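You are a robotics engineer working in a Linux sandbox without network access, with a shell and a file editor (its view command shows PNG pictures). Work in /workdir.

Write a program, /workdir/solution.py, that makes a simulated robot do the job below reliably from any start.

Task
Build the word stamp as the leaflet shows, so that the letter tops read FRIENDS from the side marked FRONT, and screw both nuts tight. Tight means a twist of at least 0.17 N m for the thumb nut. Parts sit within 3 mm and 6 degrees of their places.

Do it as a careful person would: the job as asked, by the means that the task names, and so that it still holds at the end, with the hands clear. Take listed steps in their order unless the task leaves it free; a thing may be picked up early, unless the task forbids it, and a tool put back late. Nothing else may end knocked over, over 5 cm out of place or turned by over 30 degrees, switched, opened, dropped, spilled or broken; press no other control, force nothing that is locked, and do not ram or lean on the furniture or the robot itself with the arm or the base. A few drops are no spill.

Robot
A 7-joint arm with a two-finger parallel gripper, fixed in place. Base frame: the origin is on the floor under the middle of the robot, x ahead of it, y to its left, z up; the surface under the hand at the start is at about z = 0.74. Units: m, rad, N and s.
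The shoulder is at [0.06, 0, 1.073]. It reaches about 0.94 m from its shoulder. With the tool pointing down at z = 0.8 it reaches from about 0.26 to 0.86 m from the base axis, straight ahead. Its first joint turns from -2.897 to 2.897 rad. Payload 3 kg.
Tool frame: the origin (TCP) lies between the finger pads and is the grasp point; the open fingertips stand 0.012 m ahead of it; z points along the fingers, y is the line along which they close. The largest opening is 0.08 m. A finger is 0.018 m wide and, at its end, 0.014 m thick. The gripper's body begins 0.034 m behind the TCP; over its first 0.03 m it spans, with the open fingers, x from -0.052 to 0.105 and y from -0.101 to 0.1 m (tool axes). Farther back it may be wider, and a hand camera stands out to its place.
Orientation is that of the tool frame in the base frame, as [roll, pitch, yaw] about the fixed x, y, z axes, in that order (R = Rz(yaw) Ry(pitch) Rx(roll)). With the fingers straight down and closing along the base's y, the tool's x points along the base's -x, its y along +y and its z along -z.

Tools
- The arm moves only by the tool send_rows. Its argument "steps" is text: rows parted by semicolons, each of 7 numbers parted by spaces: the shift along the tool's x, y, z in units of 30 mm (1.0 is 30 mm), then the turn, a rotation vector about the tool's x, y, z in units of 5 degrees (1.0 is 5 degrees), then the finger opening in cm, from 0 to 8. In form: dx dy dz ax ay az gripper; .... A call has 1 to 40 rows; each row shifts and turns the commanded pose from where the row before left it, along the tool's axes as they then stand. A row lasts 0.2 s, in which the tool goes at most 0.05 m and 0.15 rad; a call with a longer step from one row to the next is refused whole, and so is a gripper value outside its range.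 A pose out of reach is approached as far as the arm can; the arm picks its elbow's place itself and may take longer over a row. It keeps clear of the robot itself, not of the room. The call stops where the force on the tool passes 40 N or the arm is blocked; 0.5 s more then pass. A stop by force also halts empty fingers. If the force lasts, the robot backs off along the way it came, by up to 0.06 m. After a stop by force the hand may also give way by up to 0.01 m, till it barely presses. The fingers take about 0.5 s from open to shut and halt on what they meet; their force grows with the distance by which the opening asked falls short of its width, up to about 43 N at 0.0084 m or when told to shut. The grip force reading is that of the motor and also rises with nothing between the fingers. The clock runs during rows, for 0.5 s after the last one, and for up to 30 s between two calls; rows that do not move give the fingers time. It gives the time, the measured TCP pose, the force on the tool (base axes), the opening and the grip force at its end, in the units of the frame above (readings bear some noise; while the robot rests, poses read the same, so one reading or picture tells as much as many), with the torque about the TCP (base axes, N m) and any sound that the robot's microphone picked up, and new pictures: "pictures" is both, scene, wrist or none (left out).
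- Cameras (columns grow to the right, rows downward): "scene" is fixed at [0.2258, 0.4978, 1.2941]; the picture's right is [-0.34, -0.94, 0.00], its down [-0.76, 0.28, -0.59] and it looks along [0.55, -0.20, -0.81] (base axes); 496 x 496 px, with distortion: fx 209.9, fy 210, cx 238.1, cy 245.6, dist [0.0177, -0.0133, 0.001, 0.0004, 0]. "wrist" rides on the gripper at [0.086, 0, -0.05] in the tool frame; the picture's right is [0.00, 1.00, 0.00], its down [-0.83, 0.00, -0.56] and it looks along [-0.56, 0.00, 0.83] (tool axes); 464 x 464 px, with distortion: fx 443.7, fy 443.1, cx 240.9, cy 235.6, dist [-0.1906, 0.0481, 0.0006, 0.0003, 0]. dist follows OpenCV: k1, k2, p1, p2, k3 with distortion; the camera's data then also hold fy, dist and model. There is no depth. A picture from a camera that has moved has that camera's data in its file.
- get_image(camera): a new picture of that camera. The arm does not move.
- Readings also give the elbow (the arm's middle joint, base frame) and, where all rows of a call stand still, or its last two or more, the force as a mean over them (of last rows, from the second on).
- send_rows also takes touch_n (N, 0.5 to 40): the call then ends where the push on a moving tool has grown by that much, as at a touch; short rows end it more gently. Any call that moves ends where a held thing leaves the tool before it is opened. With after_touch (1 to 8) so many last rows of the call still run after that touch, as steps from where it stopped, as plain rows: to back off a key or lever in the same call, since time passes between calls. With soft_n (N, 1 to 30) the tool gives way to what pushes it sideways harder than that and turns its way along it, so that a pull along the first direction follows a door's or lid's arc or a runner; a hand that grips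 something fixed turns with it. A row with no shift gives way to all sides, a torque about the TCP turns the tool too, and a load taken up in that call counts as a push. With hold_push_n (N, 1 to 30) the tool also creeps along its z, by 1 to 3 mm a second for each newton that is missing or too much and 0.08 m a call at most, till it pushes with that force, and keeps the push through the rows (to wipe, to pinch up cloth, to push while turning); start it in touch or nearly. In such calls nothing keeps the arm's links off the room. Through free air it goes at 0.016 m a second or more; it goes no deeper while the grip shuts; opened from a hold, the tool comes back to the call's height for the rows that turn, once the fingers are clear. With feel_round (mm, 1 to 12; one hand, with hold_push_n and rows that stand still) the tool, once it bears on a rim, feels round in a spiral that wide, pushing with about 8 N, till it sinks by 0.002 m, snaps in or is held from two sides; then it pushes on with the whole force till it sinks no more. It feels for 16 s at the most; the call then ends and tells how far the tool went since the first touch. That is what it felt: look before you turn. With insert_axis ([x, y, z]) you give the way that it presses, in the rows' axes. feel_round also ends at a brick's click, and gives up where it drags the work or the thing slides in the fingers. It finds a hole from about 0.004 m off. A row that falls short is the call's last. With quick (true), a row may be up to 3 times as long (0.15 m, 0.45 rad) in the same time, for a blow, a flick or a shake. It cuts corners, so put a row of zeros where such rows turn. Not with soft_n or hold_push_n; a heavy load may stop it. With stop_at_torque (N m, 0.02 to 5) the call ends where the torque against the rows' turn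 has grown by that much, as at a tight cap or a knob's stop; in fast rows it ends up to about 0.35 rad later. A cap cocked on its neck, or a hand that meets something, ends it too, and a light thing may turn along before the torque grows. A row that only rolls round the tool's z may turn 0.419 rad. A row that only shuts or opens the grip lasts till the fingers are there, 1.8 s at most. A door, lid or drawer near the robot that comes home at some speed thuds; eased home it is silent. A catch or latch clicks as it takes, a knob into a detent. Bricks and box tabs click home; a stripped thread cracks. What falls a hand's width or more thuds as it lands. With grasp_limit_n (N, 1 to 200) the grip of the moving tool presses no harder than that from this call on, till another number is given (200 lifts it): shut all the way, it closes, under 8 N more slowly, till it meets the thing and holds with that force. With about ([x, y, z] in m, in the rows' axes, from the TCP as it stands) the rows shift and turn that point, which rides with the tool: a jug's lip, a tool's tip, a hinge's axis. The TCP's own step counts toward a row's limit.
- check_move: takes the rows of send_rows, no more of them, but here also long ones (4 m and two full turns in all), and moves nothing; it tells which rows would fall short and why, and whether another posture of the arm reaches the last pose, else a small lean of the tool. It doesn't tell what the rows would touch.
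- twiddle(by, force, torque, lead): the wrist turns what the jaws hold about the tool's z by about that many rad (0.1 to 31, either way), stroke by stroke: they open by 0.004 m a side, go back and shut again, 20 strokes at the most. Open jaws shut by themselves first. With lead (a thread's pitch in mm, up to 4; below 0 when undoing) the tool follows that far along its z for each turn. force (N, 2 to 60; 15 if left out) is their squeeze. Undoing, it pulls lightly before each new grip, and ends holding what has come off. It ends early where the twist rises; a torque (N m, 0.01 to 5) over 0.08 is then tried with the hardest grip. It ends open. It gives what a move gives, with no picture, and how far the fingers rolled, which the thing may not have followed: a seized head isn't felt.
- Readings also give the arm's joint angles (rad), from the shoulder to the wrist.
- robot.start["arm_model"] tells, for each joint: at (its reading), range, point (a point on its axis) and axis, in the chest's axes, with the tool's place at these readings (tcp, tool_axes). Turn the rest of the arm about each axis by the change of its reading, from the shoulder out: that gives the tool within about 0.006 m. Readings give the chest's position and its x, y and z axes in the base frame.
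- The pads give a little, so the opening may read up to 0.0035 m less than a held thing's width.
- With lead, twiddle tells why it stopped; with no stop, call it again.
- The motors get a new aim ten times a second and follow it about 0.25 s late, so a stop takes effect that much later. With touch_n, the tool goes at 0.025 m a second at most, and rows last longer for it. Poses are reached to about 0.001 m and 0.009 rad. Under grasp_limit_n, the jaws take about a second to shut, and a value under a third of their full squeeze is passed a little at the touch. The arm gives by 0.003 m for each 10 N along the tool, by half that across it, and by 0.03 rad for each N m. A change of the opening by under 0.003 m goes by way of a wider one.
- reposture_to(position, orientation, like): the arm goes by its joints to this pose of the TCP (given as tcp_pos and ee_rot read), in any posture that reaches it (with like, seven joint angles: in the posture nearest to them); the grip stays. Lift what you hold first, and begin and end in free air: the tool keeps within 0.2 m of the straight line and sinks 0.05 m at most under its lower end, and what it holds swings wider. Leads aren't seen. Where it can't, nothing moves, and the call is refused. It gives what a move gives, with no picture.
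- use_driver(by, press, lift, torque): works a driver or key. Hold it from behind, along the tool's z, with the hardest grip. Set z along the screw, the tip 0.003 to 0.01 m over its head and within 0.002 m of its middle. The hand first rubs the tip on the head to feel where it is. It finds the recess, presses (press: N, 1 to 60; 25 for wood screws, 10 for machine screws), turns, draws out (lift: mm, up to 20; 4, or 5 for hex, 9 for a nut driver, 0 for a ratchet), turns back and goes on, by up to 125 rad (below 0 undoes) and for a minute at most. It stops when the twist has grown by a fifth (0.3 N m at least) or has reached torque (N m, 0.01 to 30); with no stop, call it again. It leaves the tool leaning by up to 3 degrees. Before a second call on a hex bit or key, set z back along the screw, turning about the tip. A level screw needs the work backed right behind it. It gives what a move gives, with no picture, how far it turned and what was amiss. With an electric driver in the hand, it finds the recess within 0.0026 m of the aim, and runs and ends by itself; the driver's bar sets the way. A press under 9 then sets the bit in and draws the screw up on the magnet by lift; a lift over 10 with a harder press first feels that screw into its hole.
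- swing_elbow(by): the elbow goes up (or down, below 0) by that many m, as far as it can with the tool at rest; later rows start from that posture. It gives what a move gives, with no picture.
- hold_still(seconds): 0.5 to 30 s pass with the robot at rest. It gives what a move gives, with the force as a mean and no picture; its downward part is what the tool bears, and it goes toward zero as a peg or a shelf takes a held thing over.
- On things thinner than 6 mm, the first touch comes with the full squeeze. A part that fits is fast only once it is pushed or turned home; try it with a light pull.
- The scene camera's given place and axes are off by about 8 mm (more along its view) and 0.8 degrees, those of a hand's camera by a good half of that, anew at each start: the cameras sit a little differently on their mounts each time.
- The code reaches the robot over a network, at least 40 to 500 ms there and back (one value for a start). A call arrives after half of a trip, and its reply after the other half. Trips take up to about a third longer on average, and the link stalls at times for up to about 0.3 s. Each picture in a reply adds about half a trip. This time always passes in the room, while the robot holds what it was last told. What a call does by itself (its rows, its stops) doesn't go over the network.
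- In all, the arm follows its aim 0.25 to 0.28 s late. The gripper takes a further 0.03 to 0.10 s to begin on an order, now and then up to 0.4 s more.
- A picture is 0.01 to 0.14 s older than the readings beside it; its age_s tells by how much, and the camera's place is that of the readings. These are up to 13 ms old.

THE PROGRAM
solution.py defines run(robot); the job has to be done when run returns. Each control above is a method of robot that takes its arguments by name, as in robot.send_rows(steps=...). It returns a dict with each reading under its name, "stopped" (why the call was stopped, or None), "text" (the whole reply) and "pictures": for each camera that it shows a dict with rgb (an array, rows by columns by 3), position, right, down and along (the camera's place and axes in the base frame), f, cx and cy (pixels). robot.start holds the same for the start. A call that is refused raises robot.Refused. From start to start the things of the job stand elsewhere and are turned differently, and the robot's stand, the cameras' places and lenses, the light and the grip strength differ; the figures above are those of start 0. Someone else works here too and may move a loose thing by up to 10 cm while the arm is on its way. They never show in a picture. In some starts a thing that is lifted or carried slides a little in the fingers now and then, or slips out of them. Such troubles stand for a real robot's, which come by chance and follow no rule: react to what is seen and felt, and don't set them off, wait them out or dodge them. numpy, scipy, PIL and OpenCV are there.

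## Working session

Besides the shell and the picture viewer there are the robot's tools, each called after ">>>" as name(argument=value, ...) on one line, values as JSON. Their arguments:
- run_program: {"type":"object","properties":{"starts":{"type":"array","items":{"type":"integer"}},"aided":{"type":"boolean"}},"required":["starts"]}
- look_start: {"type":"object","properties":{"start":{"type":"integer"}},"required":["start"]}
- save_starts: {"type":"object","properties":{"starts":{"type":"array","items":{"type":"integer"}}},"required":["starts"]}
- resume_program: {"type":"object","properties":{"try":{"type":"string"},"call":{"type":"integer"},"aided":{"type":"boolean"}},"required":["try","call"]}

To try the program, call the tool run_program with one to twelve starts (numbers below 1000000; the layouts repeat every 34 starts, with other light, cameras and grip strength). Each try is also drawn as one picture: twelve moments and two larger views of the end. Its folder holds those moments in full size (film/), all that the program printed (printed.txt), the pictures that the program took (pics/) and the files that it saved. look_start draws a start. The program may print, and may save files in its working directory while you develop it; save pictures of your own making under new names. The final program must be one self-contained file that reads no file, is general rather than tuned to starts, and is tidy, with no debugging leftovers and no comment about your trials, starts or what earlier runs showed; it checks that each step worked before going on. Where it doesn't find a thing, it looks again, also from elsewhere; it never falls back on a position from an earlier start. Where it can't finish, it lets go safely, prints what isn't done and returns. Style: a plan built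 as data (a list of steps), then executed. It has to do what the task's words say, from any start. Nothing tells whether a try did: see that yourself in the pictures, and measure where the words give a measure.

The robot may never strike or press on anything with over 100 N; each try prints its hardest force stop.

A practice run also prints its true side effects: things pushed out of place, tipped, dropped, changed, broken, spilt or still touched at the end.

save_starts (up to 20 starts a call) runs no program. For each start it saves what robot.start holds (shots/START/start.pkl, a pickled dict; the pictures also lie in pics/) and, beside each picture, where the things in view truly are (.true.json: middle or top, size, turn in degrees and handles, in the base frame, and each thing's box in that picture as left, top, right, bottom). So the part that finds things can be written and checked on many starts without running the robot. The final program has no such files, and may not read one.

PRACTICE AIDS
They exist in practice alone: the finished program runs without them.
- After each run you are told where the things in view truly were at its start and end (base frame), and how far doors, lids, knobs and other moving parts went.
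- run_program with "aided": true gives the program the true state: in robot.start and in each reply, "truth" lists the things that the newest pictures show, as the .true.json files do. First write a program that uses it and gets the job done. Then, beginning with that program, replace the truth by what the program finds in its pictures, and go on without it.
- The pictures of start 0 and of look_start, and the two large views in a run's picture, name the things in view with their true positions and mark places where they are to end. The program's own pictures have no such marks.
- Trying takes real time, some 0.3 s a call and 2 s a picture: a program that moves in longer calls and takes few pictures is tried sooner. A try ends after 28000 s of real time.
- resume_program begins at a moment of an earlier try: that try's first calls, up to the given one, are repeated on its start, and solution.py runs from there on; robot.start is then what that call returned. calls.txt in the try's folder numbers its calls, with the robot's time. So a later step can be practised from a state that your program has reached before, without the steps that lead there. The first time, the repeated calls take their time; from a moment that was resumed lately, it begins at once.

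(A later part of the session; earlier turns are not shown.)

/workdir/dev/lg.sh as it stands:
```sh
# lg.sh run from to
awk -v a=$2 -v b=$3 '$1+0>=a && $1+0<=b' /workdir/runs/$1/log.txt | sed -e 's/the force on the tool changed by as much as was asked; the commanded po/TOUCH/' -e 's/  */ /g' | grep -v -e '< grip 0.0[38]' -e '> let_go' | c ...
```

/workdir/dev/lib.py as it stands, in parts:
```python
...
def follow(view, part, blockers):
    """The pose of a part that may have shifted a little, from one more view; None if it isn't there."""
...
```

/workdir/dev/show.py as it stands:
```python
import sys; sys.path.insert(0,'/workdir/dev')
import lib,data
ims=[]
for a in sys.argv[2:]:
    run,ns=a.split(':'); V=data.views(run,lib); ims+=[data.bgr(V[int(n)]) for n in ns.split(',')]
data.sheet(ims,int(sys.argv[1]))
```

>>> run_program(starts=[161,162,163,164,165,166,167,168,169,170,171,172], aided=true)

```text
start 161: the program ran to its end; ended at 1602 s after 765 calls; force stops 0; side effects: none; picture: runs/016_start161/film.png
truly, at the start (base frame, m): red letter peg middle [0.729, 0.229, 0.767], turned -167.0 degrees; orange letter peg middle [0.687, -0.108, 0.767], turned -54.0 degrees; yellow letter peg middle [0.456, -0.099, 0.758], turned 97.0 degrees; green letter peg middle [0.665, 0.261, 0.758], turned -2.0 degrees; teal letter peg middle [0.767, 0.211, 0.767], turned -101.0 degrees; blue letter peg middle [0.439, -0.213, 0.758], turned -171.0 degrees; purple letter peg middle [0.529, 0.206, 0.767], turned -10.0 degrees; handle bar middle [0.649, -0.457, 0.765], turned 78.0 degrees; thumb nut middle [0.583, -0.33, 0.756], turned 90.0 degrees; thumb nut middle [0.567, -0.419, 0.756], turned 73.0 degrees; pink letter peg middle [0.573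, 0.143, 0.767], turned -90.0 degrees; grey letter peg middle [0.643, 0.143, 0.767], turned -90.0 degrees; black letter peg middle [0.713, 0.143, 0.767], turned -90.0 degrees
truly, at the end (base frame, m): red letter peg middle [0.624, -0.072, 0.778], turned -89.0 degrees; orange letter peg middle [0.687, -0.108, 0.767], turned -54.0 degrees; yellow letter peg middle [0.456, -0.099, 0.758], turned 97.0 degrees; green letter peg middle [0.623, -0.131, 0.778], turned -90.0 degrees; teal letter peg middle [0.767, 0.211, 0.767], turned -101.0 degrees; blue letter peg middle [0.439, -0.213, 0.758], turned -171.0 degrees; purple letter peg middle [0.623, -0.189, 0.778], turned -90.0 degrees; handle bar middle [0.623, -0.131, 0.813], turned -91.0 degrees; thumb nut middle [0.479, -0.063, 0.75], turned 130.0 degrees; thumb nut middle [0.567, -0.419, 0.756], turned 72.0 degrees; letter frame middle [0.623, -0.13, 0.794], turned -90.0 degrees; word stamp board middle [0.658, -0.13, 0.757], turned -90.0 degrees; pink letter peg middle [0.573, 0.143, 0.767], turned -90.0 degrees; grey letter peg middle [0.643, 0.143, 0.767], turned -90.0 degrees
mode nut
441 drop left nut: the left nut slipped out of the fingers
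645 drop left nut: the left nut slipped out of the fingers
725 DROP left nut [0.152 0.08 ] False
728 drop left nut: the left nut slipped out of the fingers
792 DROP left nut [-0.097 -0.009] True
795 drop left nut: the left nut slipped out of the fingers
907 DROP left nut [0.319 0.089] False
910 drop left nut: the left nut slipped out of the fingers
969 DROP left nut [ 0.24  -0.163] False
972 drop left nut: the left nut slipped out of the fingers
1037 DROP left nut [-0.056 -0.096] False
1040 drop left nut: the left nut slipped out of the fingers
1170 drop left nut: the left nut slipped out of the fingers
1291 DROP left nut [0.319 0.008] False
1295 drop left nut: the left nut slipped out of the fingers
1441 drop left nut: the left nut slipped out of the fingers
1575 DROP left nut [-0.051 -0.091] False
1578 drop left nut: the left nut slipped out of the fingers

start 162: the program ran to its end; ended at 1601 s after 653 calls; force stops 0; side effects: letter n is still touched; picture: runs/016_start162/film.png
truly, at the start (base frame, m): red letter peg middle [0.474, -0.268, 0.758], turned -1.0 degrees; orange letter peg middle [0.529, -0.003, 0.767], turned -54.0 degrees; yellow letter peg middle [0.684, 0.017, 0.767], turned -114.0 degrees; green letter peg middle [0.767, 0.171, 0.767], turned 156.0 degrees; teal letter peg middle [0.597, 0.235, 0.758], turned 47.0 degrees; blue letter peg middle [0.743, -0.169, 0.767], turned -118.0 degrees; purple letter peg middle [0.752, 0.115, 0.767], turned -17.0 degrees; handle bar middle [0.697, -0.457, 0.765], turned 52.0 degrees; thumb nut middle [0.589, -0.391, 0.756], turned 104.0 degrees; thumb nut middle [0.582, -0.433, 0.756], turned 69.0 degrees; letter frame middle [0.623, -0.18, 0.794], turned -90.0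 degrees; word stamp board middle [0.658, -0.18, 0.757], turned -90.0 degrees
truly, at the end (base frame, m): red letter peg middle [0.624, -0.122, 0.782], turned -90.0 degrees; orange letter peg middle [0.529, -0.003, 0.767], turned -54.0 degrees; yellow letter peg middle [0.625, -0.161, 0.782], turned -89.0 degrees; teal letter peg middle [0.375, -0.419, 0.759], turned 29.0 degrees; blue letter peg middle [0.624, -0.22, 0.782], turned -89.0 degrees; purple letter peg middle [0.752, 0.115, 0.767], turned -17.0 degrees; handle bar middle [0.697, -0.457, 0.765], turned 52.0 degrees; letter frame middle [0.628, -0.18, 0.797], turned -90.0 degrees; word stamp board middle [0.658, -0.18, 0.757], turned -90.0 degrees
mode peg
580 DROP peg N [-0.002  0.037] True
583 drop peg N: the peg N slipped out of the fingers
782 DROP peg N [-0.014  0.002] True
785 drop peg N: the peg N slipped out of the fingers
874 drop peg N: the peg N is not where it was seen
1104 drop peg N: the fingers did not get hold of the peg N
1159 drop peg N: the fingers did not get hold of the peg N
1224 drop peg N: the fingers did not get hold of the peg N
1274 drop peg N: the peg N is not where it was seen
1323 drop peg N: the fingers did not get hold of the peg N
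1478 DROP peg N [-0.083  0.03 ] False
1480 drop peg N: the peg N slipped out of the fingers

start 163: the program ran to its end; ended at 1601 s after 609 calls; force stops 0; side effects: stamp nut on the floor; picture: runs/016_start163/film.png
truly, at the start (base frame, m): red letter peg middle [0.448, 0.383, 0.767], turned 147.0 degrees; orange letter peg middle [0.279, 0.624, 0.749], turned 77.0 degrees; yellow letter peg middle [0.395, 0.75, 0.758], turned -103.0 degrees; green letter peg middle [0.673, 0.45, 0.767], turned 57.0 degrees; teal letter peg middle [0.622, 0.449, 0.767], turned -152.0 degrees; blue letter peg middle [0.585, 0.532, 0.767], turned 50.0 degrees; purple letter peg middle [0.247, 0.357, 0.758], turned -1.0 degrees; handle bar middle [0.818, 0.062, 0.765], turned 72.0 degrees; thumb nut middle [0.716, 0.179, 0.756], turned 135.0 degrees; thumb nut middle [0.766, 0.129, 0.756], turned 135.0 degrees; letter frame middle [0.603, 0.349, 0.794], turned -45.0 degrees
truly, at the end (base frame, m): orange letter peg middle [0.279, 0.624, 0.749], turned 77.0 degrees; yellow letter peg middle [0.395, 0.75, 0.758], turned -103.0 degrees; yellow baby t-shirt middle [0.539, 0.79, 0.771]; black letter peg middle [0.474, 0.605, 0.767], turned -45.0 degrees; grey letter peg middle [0.424, 0.556, 0.767], turned -45.0 degrees; pink letter peg middle [0.375, 0.506, 0.767], turned -45.0 degrees; word stamp leaflet middle [0.797, 0.588, 0.873], turned -46.0 degrees; word stamp board middle [0.628, 0.373, 0.757], turned -45.0 degrees; letter frame middle [0.603, 0.349, 0.794], turned -45.0 degrees
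mode nut
336 set F: the peg F slipped out of the fingers
667 DROP left nut [ 0.042 -0.192] False
671 drop left nut: the left nut slipped out of the fingers
811 drop left nut: the left nut slipped out of the fingers
912 DROP left nut [-0.089 -0.016] True
915 drop left nut: the left nut slipped out of the fingers
998 drop left nut: the left nut slipped out of the fingers
1455 drop left nut: can't find the left nut

start 164: the program ran to its end; ended at 1602 s after 688 calls; force stops 0; side effects: none; picture: runs/016_start164/film.png
truly, at the start (base frame, m): red letter peg middle [0.734, 0.168, 0.767], turned -106.0 degrees; orange letter peg middle [0.519, 0.626, 0.767], turned 12.0 degrees; yellow letter peg middle [0.421, 0.629, 0.758], turned 117.0 degrees; green letter peg middle [0.614, 0.602, 0.767], turned 81.0 degrees; teal letter peg middle [0.545, 0.267, 0.758], turned 9.0 degrees; blue letter peg middle [0.444, 0.339, 0.758], turned -23.0 degrees; purple letter peg middle [0.494, 0.222, 0.758], turned -52.0 degrees; handle bar middle [0.608, 0.199, 0.762], turned 25.0 degrees; thumb nut middle [0.822, 0.144, 0.756], turned 135.0 degrees; thumb nut middle [0.897, 0.095, 0.756], turned -133.0 degrees
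truly, at the end (base frame, m): red letter peg middle [0.668, 0.354, 0.778], turned -45.0 degrees; orange letter peg middle [0.519, 0.626, 0.767], turned 12.0 degrees; yellow letter peg middle [0.421, 0.629, 0.758], turned 117.0 degrees; green letter peg middle [0.709, 0.313, 0.778], turned -45.0 degrees; teal letter peg middle [0.545, 0.267, 0.758], turned 9.0 degrees; blue letter peg middle [0.444, 0.339, 0.758], turned -23.0 degrees; purple letter peg middle [0.751, 0.271, 0.778], turned -45.0 degrees; handle bar middle [0.71, 0.312, 0.813], turned -45.0 degrees; thumb nut middle [0.682, 0.332, 0.836], turned 127.0 degrees; letter frame middle [0.71, 0.313, 0.794], turned -45.0 degrees; word stamp board middle [0.734, 0.338, 0.757], turned -45.0 degrees; pink letter peg middle [0.481, 0.471, 0.767], turned -45.0 degrees; grey letter peg middle [0.53, 0.52, 0.767], turned -45.0 degrees; black letter peg middle [0.58, 0.57, 0.767], turned -45.0 degrees; word stamp leaflet middle [0.907, 0.532, 0.873], turned -44.0 degrees; yellow baby t-shirt middle [0.645, 0.755, 0.771]
mode nut
515 DROP left nut [-0.033  0.   ] False
518 drop left nut: the left nut slipped out of the fingers
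945 drop left nut: can't find the left nut
1393 drop left nut: can't find the left nut

start 165: the program ran to its end; ended at 1602 s after 659 calls; force stops 0; side effects: none; picture: runs/016_start165/film.png
truly, at the start (base frame, m): red letter peg middle [0.379, 0.357, 0.758], turned 35.0 degrees; orange letter peg middle [0.586, 0.274, 0.767], turned 178.0 degrees; yellow letter peg middle [0.548, 0.514, 0.767], turned -68.0 degrees; green letter peg middle [0.443, 0.496, 0.767], turned 10.0 degrees; teal letter peg middle [0.215, 0.627, 0.758], turned 35.0 degrees; blue letter peg middle [0.573, 0.184, 0.758], turned -12.0 degrees; purple letter peg middle [0.25, 0.579, 0.767], turned 152.0 degrees; handle bar middle [0.755, 0.122, 0.765], turned -131.0 degrees; thumb nut middle [0.694, 0.23, 0.756], turned 163.0 degrees; thumb nut middle [0.733, 0.184, 0.756], turned -141.0 degrees; pink letter peg middle [0.339, 0.542, 0.767], turned -45.0 degrees; grey letter peg middle [0.389, 0.591, 0.767], turned -45.0 degrees
truly, at the end (base frame, m): red letter peg middle [0.526, 0.425, 0.778], turned -44.0 degrees; orange letter peg middle [0.586, 0.274, 0.767], turned 178.0 degrees; yellow letter peg middle [0.545, 0.519, 0.761], turned -36.0 degrees; green letter peg middle [0.567, 0.383, 0.778], turned -44.0 degrees; teal letter peg middle [0.215, 0.627, 0.758], turned 35.0 degrees; blue letter peg middle [0.6, 0.179, 0.752], turned 45.0 degrees; purple letter peg middle [0.609, 0.342, 0.778], turned -45.0 degrees; handle bar middle [0.607, 0.452, 0.762], turned -38.0 degrees; thumb nut middle [0.694, 0.23, 0.756], turned 163.0 degrees; thumb nut middle [0.733, 0.184, 0.756], turned -141.0 degrees; letter frame middle [0.568, 0.384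, 0.794], turned -45.0 degrees; word stamp board middle [0.593, 0.409, 0.757], turned -45.0 degrees; pink letter peg middle [0.339, 0.542, 0.767], turned -45.0 degrees; grey letter peg middle [0.389, 0.591, 0.767], turned -45.0 degrees
mode bar
442 DROP handle bar [ 0.007 -0.005] True
445 drop handle bar: the handle bar slipped out of the fingers
758 drop handle bar: the handle bar is not where it was seen
785 DROP handle bar [-0.044 -0.192] False
788 drop handle bar: the handle bar slipped out of the fingers
905 DROP handle bar [-0.044 -0.053] False
908 drop handle bar: the handle bar slipped out of the fingers
979 DROP handle bar [-0.081 -0.009] True
982 drop handle bar: the handle bar slipped out of the fingers
1169 drop handle bar: the handle bar is not where it was seen
1240 DROP handle bar [ 0.115 -0.178] False
1243 drop handle bar: the handle bar slipped out of the fingers
1422 DROP handle bar [ 0.157 -0.173] False
1426 drop handle bar: the handle bar slipped out of the fingers
1580 DROP handle bar [-0.018  0.03 ] True
1583 drop handle bar: the handle bar slipped out of the fingers

start 166: the program ran to its end; ended at 1605 s after 558 calls; force stops 0; side effects: stamp bar on the floor; picture: runs/016_start166/film.png
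truly, at the start (base frame, m): red letter peg middle [0.586, 0.538, 0.767], turned 81.0 degrees; orange letter peg middle [0.277, 0.633, 0.758], turned -179.0 degrees; yellow letter peg middle [0.776, 0.379, 0.767], turned 73.0 degrees; green letter peg middle [0.537, 0.375, 0.767], turned 36.0 degrees; teal letter peg middle [0.383, 0.701, 0.758], turned 127.0 degrees; blue letter peg middle [0.595, 0.259, 0.758], turned 162.0 degrees; purple letter peg middle [0.365, 0.549, 0.767], turned -164.0 degrees; handle bar middle [0.866, 0.269, 0.765], turned 175.0 degrees; thumb nut middle [0.752, 0.214, 0.756], turned 135.0 degrees; thumb nut middle [0.783, 0.169, 0.756], turned -132.0 degrees; pink letter peg middle [0.41, 0.542, 0.767], turned -45.0 degrees; grey letter peg middle [0.46, 0.591, 0.767], turned -45.0 degrees; letter frame middle [0.639, 0.384, 0.794], turned -45.0 degrees
truly, at the end (base frame, m): red letter peg middle [0.598, 0.426, 0.778], turned -45.0 degrees; orange letter peg middle [0.277, 0.633, 0.758], turned -179.0 degrees; yellow letter peg middle [0.776, 0.379, 0.767], turned 73.0 degrees; green letter peg middle [0.639, 0.384, 0.778], turned -45.0 degrees; teal letter peg middle [0.383, 0.701, 0.758], turned 127.0 degrees; blue letter peg middle [0.595, 0.259, 0.758], turned 162.0 degrees; purple letter peg middle [0.68, 0.343, 0.778], turned -44.0 degrees; thumb nut middle [0.752, 0.214, 0.756], turned 135.0 degrees; thumb nut middle [0.783, 0.169, 0.756], turned -132.0 degrees; pink long-sleeved baby top middle [1.081, 0.315, 0.766]; letter frame middle [0.639, 0.384, 0.794], turned -45.0 degrees; word stamp leaflet middle [0.858, 0.571, 0.873], turned -47.0 degrees; word stamp board middle [0.663, 0.409, 0.757], turned -45.0 degrees
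mode bar
514 DROP handle bar [ 0.179 -0.001] False
518 drop handle bar: the handle bar slipped out of the fingers
573 drop handle bar: there is no place to look from
597 drop handle bar: the handle bar is not where it was seen
629 drop handle bar: the handle bar is not where it was seen
666 drop handle bar: the handle bar slipped out of the fingers
962 drop handle bar: can't find the handle bar
1047 drop handle bar: there is no place to look from
1360 drop handle bar: can't find the handle bar
1438 drop handle bar: there is no place to look from

start 167: the program ran to its end; ended at 1604 s after 599 calls; force stops 0; side effects: none; picture: runs/016_start167/film.png
truly, at the start (base frame, m): red letter peg middle [0.764, -0.034, 0.767], turned -5.0 degrees; orange letter peg middle [0.49, -0.043, 0.758], turned -158.0 degrees; yellow letter peg middle [0.556, -0.175, 0.767], turned -158.0 degrees; green letter peg middle [0.701, 0.131, 0.767], turned 12.0 degrees; teal letter peg middle [0.768, -0.083, 0.767], turned 79.0 degrees; blue letter peg middle [0.757, -0.301, 0.767], turned -95.0 degrees; purple letter peg middle [0.729, -0.066, 0.767], turned 96.0 degrees; handle bar middle [0.724, -0.44, 0.765], turned -109.0 degrees; thumb nut middle [0.583, -0.43, 0.756], turned 90.0 degrees; letter frame middle [0.623, -0.23, 0.794], turned -90.0 degrees; word stamp board middle [0.658, -0.23, 0.757], turned -90.0 degrees; pink letter peg middle [0.573, 0.043, 0.767], turned -90.0 degrees
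truly, at the end (base frame, m): red letter peg middle [0.623, -0.172, 0.778], turned -89.0 degrees; orange letter peg middle [0.49, -0.043, 0.758], turned -158.0 degrees; yellow letter peg middle [0.556, -0.175, 0.767], turned -158.0 degrees; green letter peg middle [0.623, -0.231, 0.778], turned -90.0 degrees; teal letter peg middle [0.768, -0.083, 0.767], turned 79.0 degrees; blue letter peg middle [0.757, -0.301, 0.767], turned -95.0 degrees; purple letter peg middle [0.623, -0.289, 0.778], turned -90.0 degrees; handle bar middle [0.445, -0.268, 0.753], turned 105.0 degrees; letter frame middle [0.623, -0.23, 0.794], turned -90.0 degrees; word stamp board middle [0.658, -0.23, 0.757], turned -90.0 degrees; pink letter peg middle [0.573, 0.043, 0.767], turned -90.0 degrees; grey letter peg middle [0.643, 0.043, 0.767], turned -90.0 degrees; black letter peg middle [0.713, 0.043, 0.767], turned -90.0 degrees; word stamp leaflet middle [0.926, -0.241, 0.873], turned -87.0 degrees
mode bar
531 DROP handle bar [0.059 0.038] True
534 drop handle bar: the handle bar slipped out of the fingers
723 DROP handle bar [ 0.105 -0.02 ] True
726 drop handle bar: the handle bar slipped out of the fingers
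1022 drop handle bar: the handle bar is not where it was seen
1049 drop handle bar: the handle bar slipped out of the fingers
1257 drop handle bar: the handle bar is not where it was seen
1362 drop handle bar: the handle bar slipped out of the fingers
1535 DROP handle bar [-0.012 -0.063] False
1539 drop handle bar: the handle bar slipped out of the fingers

start 168: the program ran to its end; ended at 1389 s after 449 calls; force stops 0; side effects: none; picture: runs/016_start168/film.png
truly, at the start (base frame, m): red letter peg middle [0.234, 0.704, 0.758], turned 132.0 degrees; orange letter peg middle [0.529, 0.376, 0.767], turned -12.0 degrees; yellow letter peg middle [0.496, 0.748, 0.767], turned -52.0 degrees; green letter peg middle [0.663, 0.518, 0.767], turned -129.0 degrees; teal letter peg middle [0.305, 0.622, 0.767], turned -13.0 degrees; blue letter peg middle [0.709, 0.459, 0.767], turned -88.0 degrees; purple letter peg middle [0.343, 0.344, 0.758], turned -26.0 degrees; handle bar middle [0.841, 0.266, 0.765], turned -33.0 degrees; thumb nut middle [0.716, 0.25, 0.756], turned 135.0 degrees; thumb nut middle [0.762, 0.218, 0.756], turned -43.0 degrees; pink letter peg middle [0.375, 0.577, 0.767], turned -45.0 degrees; grey letter peg middle [0.424, 0.626, 0.767], turned -45.0 degrees; black letter peg middle [0.474, 0.676, 0.767], turned -45.0 degrees; letter frame middle [0.603, 0.419, 0.794], turned -45.0 degrees
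truly, at the end (base frame, m): red letter peg middle [0.234, 0.704, 0.758], turned 132.0 degrees; orange letter peg middle [0.529, 0.376, 0.767], turned -12.0 degrees; yellow letter peg middle [0.496, 0.748, 0.767], turned -52.0 degrees; green letter peg middle [0.663, 0.518, 0.767], turned -129.0 degrees; teal letter peg middle [0.305, 0.622, 0.767], turned -13.0 degrees; blue letter peg middle [0.709, 0.459, 0.767], turned -88.0 degrees; purple letter peg middle [0.343, 0.344, 0.758], turned -26.0 degrees; handle bar middle [0.841, 0.266, 0.765], turned -33.0 degrees; thumb nut middle [0.716, 0.25, 0.756], turned 135.0 degrees; thumb nut middle [0.762, 0.218, 0.756], turned -43.0 degrees; letter frame middle [0.603, 0.419, 0.794], turned -45.0 degrees; word stamp board middle [0.628, 0.444, 0.757], turned -45.0 degrees; pink letter peg middle [0.375, 0.577, 0.767], turned -45.0 degrees; grey letter peg middle [0.424, 0.626, 0.767], turned -45.0 degrees; black letter peg middle [0.474, 0.676, 0.767], turned -45.0 degrees; word stamp leaflet middle [0.779, 0.662, 0.873], turned -42.0 degrees
mode peg
215 find the loose parts: there is no place to look from
372 find the loose parts: there is no place to look from
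563 find the loose parts: there is no place to look from
735 find the loose parts: there is no place to look from
892 find the loose parts: there is no place to look from
1068 find the loose parts: there is no place to look from
1234 find the loose parts: there is no place to look from
1383 find the loose parts: there is no place to look from
1389 Not done: find the loose parts; set F; set I; set E; set D; drop peg N; drop peg N; drop peg N; drop peg N; drop peg N; drop peg N; drop peg N; drop peg N; drop peg N; drop peg N; drop peg N; drop peg N; drop peg N; drop peg N; drop peg N; drop peg N; drop peg N; drop peg N; drop peg N; drop peg N; drop peg N; drop peg N; drop peg N; drop peg N; drop peg N; drop peg N; drop peg N; drop peg N; drop peg N; drop peg N

start 169: the program ran to its end; ended at 1611 s after 774 calls; force stops 0; side effects: none; picture: runs/016_start169/film.png
truly, at the start (base frame, m): red letter peg middle [0.716, -0.043, 0.767], turned -7.0 degrees; orange letter peg middle [0.697, 0.076, 0.767], turned -50.0 degrees; yellow letter peg middle [0.608, 0.022, 0.767], turned -25.0 degrees; green letter peg middle [0.723, 0.321, 0.758], turned 29.0 degrees; teal letter peg middle [0.676, -0.094, 0.767], turned 42.0 degrees; blue letter peg middle [0.52, 0.215, 0.767], turned 69.0 degrees; purple letter peg middle [0.459, -0.004, 0.758], turned -121.0 degrees; handle bar middle [0.749, -0.244, 0.765], turned -84.0 degrees; thumb nut middle [0.568, -0.31, 0.756], turned -13.0 degrees; thumb nut middle [0.583, -0.4, 0.756], turned 90.0 degrees; pink letter peg middle [0.573, 0.143, 0.767], turned -90.0 degrees; grey letter peg middle [0.643, 0.143, 0.767], turned -90.0 degrees; letter frame middle [0.623, -0.13, 0.794], turned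 -90.0 degrees; black letter peg middle [0.713, 0.143, 0.767], turned -90.0 degrees; word stamp board middle [0.658, -0.13, 0.757], turned -90.0 degrees
truly, at the end (base frame, m): red letter peg middle [0.622, -0.072, 0.778], turned -90.0 degrees; orange letter peg middle [0.697, 0.076, 0.767], turned -50.0 degrees; yellow letter peg middle [0.608, 0.022, 0.767], turned -25.0 degrees; green letter peg middle [0.622, -0.131, 0.778], turned -90.0 degrees; teal letter peg middle [0.769, -0.056, 0.76], turned 19.0 degrees; blue letter peg middle [0.52, 0.215, 0.767], turned 69.0 degrees; purple letter peg middle [0.623, -0.189, 0.778], turned -91.0 degrees; handle bar middle [0.507, -0.327, 0.757], turned -91.0 degrees; thumb nut middle [0.453, 0.351, 0.747], turned 11.0 degrees; thumb nut middle [0.413, -0.411, 0.747], turned -171.0 degrees; letter frame middle [0.623, -0.131, 0.794], turned -90.0 degrees; word stamp board middle [0.658, -0.13, 0.757], turned -90.0 degrees
mode bar
404 DROP handle bar [-0.097 -0.016] True
407 drop handle bar: the handle bar slipped out of the fingers
534 DROP handle bar [-0.036  0.039] True
536 drop handle bar: the handle bar slipped out of the fingers
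752 drop handle bar: the handle bar slipped out of the fingers
871 DROP handle bar [0.134 0.033] True
873 drop handle bar: the handle bar slipped out of the fingers
1040 DROP handle bar [ 0.037 -0.097] False
1043 drop handle bar: the handle bar slipped out of the fingers
1117 DROP handle bar [ 0.196 -0.057] False
1120 drop handle bar: the handle bar slipped out of the fingers

start 170: the program ran to its end; ended at 1603 s after 626 calls; force stops 0; side effects: none; picture: runs/016_start170/film.png
truly, at the start (base frame, m): red letter peg middle [0.541, 0.212, 0.758], turned -36.0 degrees; orange letter peg middle [0.503, 0.516, 0.767], turned -114.0 degrees; yellow letter peg middle [0.467, 0.483, 0.767], turned 7.0 degrees; green letter peg middle [0.388, 0.716, 0.767], turned -106.0 degrees; teal letter peg middle [0.363, 0.297, 0.758], turned 132.0 degrees; blue letter peg middle [0.504, 0.671, 0.767], turned -28.0 degrees; purple letter peg middle [0.249, 0.581, 0.767], turned -62.0 degrees; handle bar middle [0.648, 0.477, 0.765], turned 126.0 degrees; thumb nut middle [0.697, 0.223, 0.756], turned -4.0 degrees; thumb nut middle [0.73, 0.165, 0.756], turned 135.0 degrees; letter frame middle [0.568, 0.384, 0.794], turned -45.0 degrees; word stamp board middle [0.593, 0.409, 0.757], turned -45.0 degrees
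truly, at the end (base frame, m): orange letter peg middle [0.561, 0.094, 0.759], turned -135.0 degrees; yellow letter peg middle [0.438, 0.493, 0.761], turned 92.0 degrees; teal letter peg middle [0.08, 0.576, 0.759], turned -15.0 degrees; blue letter peg middle [0.165, 0.547, 0.759], turned -15.0 degrees; handle bar middle [0.568, 0.384, 0.813], turned -45.0 degrees; thumb nut middle [0.479, 0.493, 0.76], turned -41.0 degrees; thumb nut middle [0.73, 0.165, 0.756], turned 135.0 degrees; pink letter peg middle [0.339, 0.542, 0.767], turned -45.0 degrees; grey letter peg middle [0.389, 0.591, 0.767], turned -45.0 degrees; black letter peg middle [0.438, 0.641, 0.767], turned -45.0 degrees; letter frame middle [0.568, 0.383, 0.794], turned -45.0 degrees; word stamp board middle [0.593, 0.409, 0.757], turned -45.0 degrees; yellow baby t-shirt middle [0.504, 0.826, 0.771]
mode nut
456 DROP left nut [ 0.026 -0.082] False
459 drop left nut: the left nut slipped out of the fingers
525 DROP left nut [-0.069  0.069] False
528 drop left nut: the left nut slipped out of the fingers
711 DROP left nut [-0.115 -0.003] True
714 drop left nut: the left nut slipped out of the fingers
1392 drop left nut: the left nut does not sit in its place

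start 171: the program ran to its end; ended at 1626 s after 706 calls; force stops 0; side effects: none; picture: runs/016_start171/film.png
truly, at the start (base frame, m): red letter peg middle [0.16, 0.409, 0.758], turned 165.0 degrees; orange letter peg middle [0.387, 0.793, 0.767], turned -83.0 degrees; yellow letter peg middle [0.492, 0.382, 0.767], turned 67.0 degrees; green letter peg middle [0.237, 0.754, 0.758], turned -23.0 degrees; teal letter peg middle [0.45, 0.585, 0.767], turned -17.0 degrees; blue letter peg middle [0.639, 0.472, 0.767], turned -97.0 degrees; purple letter peg middle [0.426, 0.71, 0.767], turned -166.0 degrees; handle bar middle [0.771, 0.161, 0.765], turned 53.0 degrees; thumb nut middle [0.646, 0.25, 0.756], turned 135.0 degrees; thumb nut middle [0.695, 0.2, 0.756], turned 135.0 degrees; pink letter peg middle [0.304, 0.577, 0.767], turned -45.0 degrees; grey letter peg middle [0.354, 0.626, 0.767], turned -45.0 degrees
truly, at the end (base frame, m): orange letter peg middle [0.387, 0.793, 0.767], turned -83.0 degrees; yellow letter peg middle [0.483, 0.348, 0.758], turned 57.0 degrees; teal letter peg middle [0.45, 0.585, 0.767], turned -17.0 degrees; blue letter peg middle [0.639, 0.472, 0.767], turned -97.0 degrees; handle bar middle [0.533, 0.419, 0.813], turned 135.0 degrees; thumb nut middle [0.161, 0.544, 0.75], turned -164.0 degrees; thumb nut middle [0.695, 0.2, 0.756], turned 135.0 degrees; pink letter peg middle [0.304, 0.577, 0.767], turned -45.0 degrees; grey letter peg middle [0.354, 0.626, 0.767], turned -45.0 degrees; black letter peg middle [0.403, 0.676, 0.767], turned -45.0 degrees; letter frame middle [0.533, 0.419, 0.794], turned -45.0 degrees; word stamp board middle [0.557, 0.444, 0.757], turned -45.0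 degrees
mode nut
433 bar: the handle bar slipped out of the fingers
562 DROP left nut [ 0.014 -0.033] True
565 drop left nut: the left nut slipped out of the fingers
783 DROP left nut [0.08  0.006] True
786 drop left nut: the left nut slipped out of the fingers
1003 DROP left nut [ 0.033 -0.175] False
1006 drop left nut: the left nut slipped out of the fingers
1147 drop left nut: the left nut slipped out of the fingers
1248 DROP left nut [ 0.135 -0.16 ] False
1251 drop left nut: the left nut slipped out of the fingers
1338 drop left nut: the left nut slipped out of the fingers
1505 drop left nut: the left nut slipped out of the fingers

start 172: the program ran to its end; ended at 1605 s after 725 calls; force stops 0; side effects: letter s is still touched; picture: runs/016_start172/film.png
truly, at the start (base frame, m): red letter peg middle [0.741, 0.032, 0.767], turned -10.0 degrees; orange letter peg middle [0.704, 0.131, 0.767], turned 77.0 degrees; yellow letter peg middle [0.769, 0.091, 0.767], turned 38.0 degrees; green letter peg middle [0.432, 0.155, 0.758], turned 140.0 degrees; teal letter peg middle [0.692, 0.085, 0.767], turned 161.0 degrees; blue letter peg middle [0.46, -0.181, 0.749], turned 22.0 degrees; purple letter peg middle [0.785, 0.161, 0.767], turned -102.0 degrees; handle bar middle [0.671, -0.432, 0.765], turned 66.0 degrees; thumb nut middle [0.583, -0.28, 0.756], turned 90.0 degrees; letter frame middle [0.623, -0.08, 0.794], turned -90.0 degrees; pink letter peg middle [0.573, 0.193, 0.767], turned -90.0 degrees; word stamp board middle [0.658, -0.08, 0.757], turned -90.0 degrees
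truly, at the end (base frame, m): red letter peg middle [0.623, -0.022, 0.778], turned -90.0 degrees; yellow letter peg middle [0.623, -0.061, 0.778], turned -91.0 degrees; teal letter peg middle [0.68, -0.117, 0.758], turned 60.0 degrees; purple letter peg middle [0.413, -0.4, 0.759], turned -180.0 degrees; handle bar middle [0.664, -0.425, 0.765], turned 58.0 degrees; thumb nut middle [0.413, 0.4, 0.747], turned 131.0 degrees; thumb nut middle [0.45, -0.463, 0.747], turned -4.0 degrees; letter frame middle [0.622, -0.081, 0.794], turned -90.0 degrees; word stamp board middle [0.658, -0.08, 0.757], turned -90.0 degrees
mode peg
341 set I: the peg I slipped out of the fingers
657 drop peg N: the peg N slipped out of the fingers
785 DROP peg N [ 0.112 -0.183] False
788 drop peg N: the peg N slipped out of the fingers
1002 DROP peg N [0.002 0.017] True
1006 drop peg N: the peg N slipped out of the fingers
1157 drop peg N: the handle bar slipped out of the fingers
1194 drop peg N: the peg R slipped out of the fingers
1230 drop peg N: the right nut slipped out of the fingers
```

```bash
cd /workdir/dev; cat tt/out1.txt; cat > ev.sh <<'EOF'
# ev.sh run from to : events only
awk -v a=$2 -v b=$3 '$1+0>=a && $1+0<=b' /workdir/runs/$1/log.txt | sed -e 's/  */ /g' -e 's/the force on the tool changed by as much as was asked; the commanded po/TOUCH/' -e 's/; the commanded pose is now the measured one//' -e 's/handle bar/bar/' | awk '/< recognise/{if(!/= None/){sub(/< recognise \(.*\) [a-zA-Z ]+ \[[^]]*\] =/,"rec"); last=$0; n++} else none++; next} /choose_hold|PRINT|make_way|STOP.*(left the|limit|block)|follow.*None|spot_for|> survey/{if(last!=""||none){print last, "(" n "/" none ")"; last=""; n=0; none=0}; print}' | cut -c1-${4:-170}
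EOF
sh lg.sh 016_start168 60 220 | grep -v '< shows' | tail -14
```

```text
0 634
 75.7 < recognise (v15 v16) peg F [-465.0 -60.0 -12.2 h0.0 t0.0] = ([-462.7 -56.9 -1.8 h176.8 t0.0] 0.9056) c[-462.7, -56.9, -20.2] T<-463.1 -56.5 -20.7 y177 t0> 
 89.1 < recognise (v17 v18) peg R [-21.0 -81.0 -3.1 h0.0 t0.0] = None T<-22.7 -82.2 -11.7 y33 t0> 
 102.4 < recognise (v19 v20) peg R [201.0 21.0 -3.1 h90.0 t0.0] = None T<-22.7 -82.2 -11.7 y33 t0> 
 114.0 < recognise (v21 v22) peg E [-27.0 114.0 -3.1 h90.0 t0.0] = ([-26.8 112.3 6.2 h-83.8 t0.0] 0.8020) c[-26.8, 112.3, -12.2] T<-27.3 112.9 -11.7 y-84 t0> 4s
 129.3 < recognise (v23 v24) peg N [-354.0 -63.0 -3.1 h0.0 t0.0] = ([-354.0 -65.0 7.4 h33.6 t0.0] 0.7231) c[-354.0, -65.0, -11.0] T<-355.0 -64.9 -11.7 y32 t0> 
 142.4 < recognise (v25 v26) peg D [51.0 114.0 -3.1 h135.0 t0.0] = ([47.9 102.8 6.8 h-42.8 t0.0] 0.9568) c[47.9, 102.8, -11.6] T<46.9 103.3 -11.7 y-43 t0> 4s
 157.0 < recognise (v27 v28) peg S [-135.0 -237.0 -12.2 h0.0 t0.0] = ([-131.9 -237.0 -2.0 h20.0 t0.0] 0.7604) c[-131.9, -237.0, -20.4] T<-132.5 -235.8 -20.7 y19 t0> 4s
 175.4 < recognise (v29 v30) handle bar [279.0 60.0 -30.0 h12.0 t0.0] = ([277.2 58.3 -29.8 h12.1 t0.0] 0.8392) c[277.2, 58.3, -13.8] T<276.4 59.0 -13.7 y12 t0> 
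 187.5 < recognise (v31 v32) left nut [198.0 -45.0 -7.0 h0.0 t0.0] = ([199.9 -41.0 -15.0 h-72.1 t0.0] 0.9044) c[199.9, -41.0, -22.5] T<198.8 -40.3 -22.7 y180 t0> 
 201.7 < recognise (v33 v34) right nut [255.0 -36.0 -7.0 h0.0 t0.0] = ([254.9 -31.2 -15.1 h95.6 t0.0] 0.9044) c[254.9, -31.2, -22.6] T<254.0 -30.7 -22.7 y2 t0> 
 214.9 < recognise (v35 v36) peg I [-306.0 168.0 -3.1 h0.0 t0.0] = None T<-307.8 159.0 -11.7 y-7 t0> 
 214.9 ! find Trouble('there is no place to look from')
 214.9 PRINT find the loose parts: there is no place to look from
 214.9 > survey 
```

```bash
cd /workdir/dev; sh ev.sh 016_start161 430 1700 150 | grep -v -e '> survey' -e STOP -e 'spot_for' | cut -c1-140 | head -70
```

```text
 441.4 PRINT drop left nut: the left nut slipped out of the fingers
 490.2 rec ([73.3 -86.3 -30.3 h-168.1 t180.0] 0.7931) c[73.3, -86.3, -22.8] T<72.3 -85.8 -22.6 y74 t180>  (2/)
 490.2 < choose_hold left nut True = Hold(c14.5 w22 o36 fits0 rest90 [-1.4 -2.4 -19.1 h60.0 t45.0]) 
 559.5 rec ([-481.9 -171.8 -28.7 h121.3 t90.0] 0.8586) c[-488.4, -175.7, -28.7] T<-489.9 -175.5 -28.6 y121 t90>  (1/0)
 559.5 < choose_hold left nut True = Hold(c6.3 w22 o36 fits0 rest0 [0.0 8.2 -1.2 h-90.0 t115.0]) 
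 619.9 rec ([-482.9 -174.2 -24.1 h155.6 t0.0] 0.9191) c[-482.9, -174.2, -31.6] T<-483.9 -174.6 -31.6 y127 t0>  (1/0)
 619.9 < choose_hold left nut True = Hold(c0.6 w22 o36 fits1 rest0 [0.0 0.0 0.0 h-60.0 t180.0]) 
 645.2 PRINT drop left nut: the left nut slipped out of the fingers
 696.4 rec ([-482.3 -175.4 -24.4 h145.5 t0.0] 0.9333) c[-482.3, -175.4, -31.9] T<-483.9 -175.6 -31.6 y114 t0>  (2/0)
 696.4 < choose_hold left nut True = Hold(c0.6 w22 o36 fits1 rest0 [0.0 0.0 3.0 h180.0 t180.0]) 
 724.8 PRINT DROP left nut [0.152 0.08 ] False
 727.6 PRINT drop left nut: the left nut slipped out of the fingers
 761.9 rec ([152.0 77.7 -14.9 h177.2 t0.0] 0.8444) c[152.0, 77.7, -22.4] T<150.7 78.1 -22.6 y75 t0>  (1/0)
 761.9 < choose_hold left nut True = Hold(c0.5 w22 o36 fits1 rest0 [0.0 0.0 0.0 h-0.0 t180.0]) 
 792.0 PRINT DROP left nut [-0.097 -0.009] True
 794.8 PRINT drop left nut: the left nut slipped out of the fingers
 875.9 rec ([-187.6 -192.1 -23.9 h-23.7 t0.0] 0.9265) c[-187.6, -192.1, -31.4] T<-188.9 -192.2 -31.6 y152 t0>  (5/0)
 875.9 < choose_hold left nut True = Hold(c1.1 w22 o36 fits1 rest0 [0.0 0.0 0.0 h-60.0 t180.0]) 
 907.0 PRINT DROP left nut [0.319 0.089] False
 909.8 PRINT drop left nut: the left nut slipped out of the fingers
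 944.3 rec ([320.9 91.9 -14.8 h-146.3 t0.0] 0.7778) c[320.9, 91.9, -22.3] T<319.7 92.7 -22.6 y155 t0>  (1/0)
 944.3 < choose_hold left nut True = Hold(c0.4 w22 o36 fits1 rest0 [0.0 0.0 0.0 h60.0 t180.0]) 
 969.4 PRINT DROP left nut [ 0.24 -0.163] False
 972.2 PRINT drop left nut: the left nut slipped out of the fingers
 1003.6 rec ([239.0 -161.7 -24.3 h-14.5 t0.0] 0.9191) c[239.0, -161.7, -31.8] T<237.2 -162.1 -31.6 y167 t0>  (1/0)
 1003.6 < choose_hold left nut True = Hold(c0.6 w22 o36 fits1 rest0 [0.0 0.0 3.0 h180.0 t180.0]) 
 1036.9 PRINT DROP left nut [-0.056 -0.096] False
 1039.7 PRINT drop left nut: the left nut slipped out of the fingers
 1073.3 rec ([-64.6 -58.4 -30.3 h144.4 t180.0] 0.7555) c[-64.6, -58.4, -22.8] T<-65.6 -58.5 -22.6 y105 t180>  (1/0)
 1073.3 < choose_hold left nut True = Hold(c14.9 w22 o36 fits0 rest90 [-0.7 -1.3 -17.6 h-120.0 t25.0]) 
 1137.5 rec ([-481.2 -171.0 -29.0 h151.0 t90.1] 0.8299) c[-484.8, -177.5, -29.0] T<-485.9 -177.5 -28.6 y-29 t90>  (1/0)
 1137.5 < choose_hold left nut True = Hold(c6.4 w22 o36 fits0 rest0 [0.0 8.2 -1.2 h-90.0 t115.0]) 
 1169.5 PRINT drop left nut: the left nut slipped out of the fingers
 1204.5 rec ([-535.5 -266.4 -28.6 h-29.5 t89.4] 0.8557) c[-531.8, -259.8, -28.7] T<-533.1 -259.4 -28.6 y-29 t90>  (1/0)
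 1204.5 < choose_hold left nut True = Hold(c6.7 w22 o36 fits0 rest0 [0.0 8.8 -0.7 h90.0 t140.0]) 
 1264.1 rec ([-484.4 -172.6 -24.2 h-169.6 t0.0] 0.9485) c[-484.4, -172.6, -31.7] T<-485.9 -172.5 -31.6 y-172 t0> 4s (1/0)
 1264.1 < choose_hold left nut True = Hold(c0.6 w22 o36 fits1 rest0 [0.0 0.0 3.0 h180.0 t180.0]) 
 1291.4 PRINT DROP left nut [0.319 0.008] False
 1295.2 PRINT drop left nut: the left nut slipped out of the fingers
 1354.7 rec ([329.5 -23.1 -30.3 h11.4 t180.0] 0.8398) c[329.5, -23.1, -22.8] T<327.5 -23.3 -22.6 y-46 t180>  (2/0)
 1354.7 < choose_hold left nut True = Hold(c14.5 w22 o36 fits0 rest90 [-2.4 -1.4 -19.1 h30.0 t45.0]) 
 1414.1 rec ([-483.3 -171.6 -28.7 h120.5 t90.1] 0.9110) c[-489.7, -175.4, -28.7] T<-490.9 -175.5 -28.6 y120 t90>  (1/0)
 1414.1 < choose_hold left nut True = Hold(c6.3 w22 o36 fits0 rest0 [0.0 8.2 -1.2 h-90.0 t115.0]) 
 1440.9 PRINT drop left nut: the left nut slipped out of the fingers
 1481.7 rec ([-430.7 -145.5 -24.9 h127.5 t50.7] 0.6396) c[-435.3, -149.0, -29.7] T<-436.8 -148.7 -28.6 y69 t54> 5s (4/0)
 1481.7 < choose_hold left nut True = Hold(c4.9 w22 o36 fits0 rest0 [0.0 2.0 1.9 h-90.0 t130.0]) 
 1547.2 rec ([-480.4 -169.5 -23.9 h22.6 t0.0] 0.9338) c[-480.4, -169.5, -31.4] T<-481.9 -169.6 -31.6 y83 t0>  (1/0)
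 1547.2 < choose_hold left nut True = Hold(c0.5 w22 o36 fits1 rest0 [0.0 0.0 0.0 h-90.0 t180.0]) 
 1575.2 PRINT DROP left nut [-0.051 -0.091] False
 1578.2 PRINT drop left nut: the left nut slipped out of the fingers
```

```bash
cd /workdir/dev; sh lg.sh 016_start168 0 1400 | grep -e 'shows peg [RI]' | cut -c1-190 | head -30; python3 show.py 4 016_start168:17,18,35,36
```

```text
 89.1 < shows peg R [-22.3 -71.6 -9.3 h-174.4 t75.1] 0.3083 = False agree-0.23 readNone c[-20.6, -89.3, -14.0] T<-22.7 -82.2 -11.7 y33 t0> 
 263.4 < shows peg R [-22.3 -82.9 7.1 h32.7 t0.3] 0.8854 = True agree0.12 read0.9321 c[-22.2, -82.9, -11.3] T<-22.7 -82.2 -11.7 y33 t0> 
 372.1 < shows peg I [-306.5 157.3 10.6 h-162.7 t73.8] 0.3472 = False agree0.13 read0.6162 c[-311.8, 174.2, 5.4] T<-307.8 159.0 -11.7 y-7 t0> 
 423.9 < shows peg R [-22.2 -82.9 7.0 h33.3 t0.4] 0.8933 = False agree-0.38 read0.8852 c[-22.0, -82.9, -11.4] T<-22.7 -82.2 -11.7 y33 t0> 
 611.5 < shows peg R [-22.1 -82.8 7.2 h33.2 t0.4] 0.8802 = False agree-0.25 read0.8812 c[-22.1, -82.8, -11.2] T<-22.7 -82.2 -11.7 y33 t0> 
 625.6 < shows peg R [-22.4 -82.9 6.8 h33.0 t0.4] 0.9789 = True agree0.15 read0.9281 c[-22.3, -82.9, -11.6] T<-22.7 -82.2 -11.7 y33 t0> 
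 794.3 < shows peg R [-22.2 -82.8 7.0 h32.6 t0.3] 0.9072 = True agree0.14 read0.9388 c[-22.2, -82.8, -11.4] T<-22.7 -82.2 -11.7 y33 t0> 
 940.9 < shows peg R [-22.1 -83.0 7.1 h33.0 t0.2] 0.9492 = False agree-0.26 read0.9119 c[-22.1, -82.9, -11.3] T<-22.7 -82.2 -11.7 y33 t0> 
 1114.8 < shows peg R [-22.2 -82.8 6.7 h33.0 t0.4] 0.8958 = True agree-0.19 read0.9042 c[-22.1, -82.7, -11.7] T<-22.7 -82.2 -11.7 y33 t0> 
 1277.7 < shows peg R [-22.3 -82.8 7.1 h32.6 t0.2] 0.8777 = True agree0.13 read0.9291 c[-22.3, -82.8, -11.3] T<-22.7 -82.2 -11.7 y33 t0> 
 1383.2 < shows peg I [-306.3 155.8 8.8 h-164.3 t74.3] 0.2903 = False agree0.22 read0.5437 c[-311.4, 172.8, 3.8] T<-307.8 159.0 -11.7 y-7 t0> 
```

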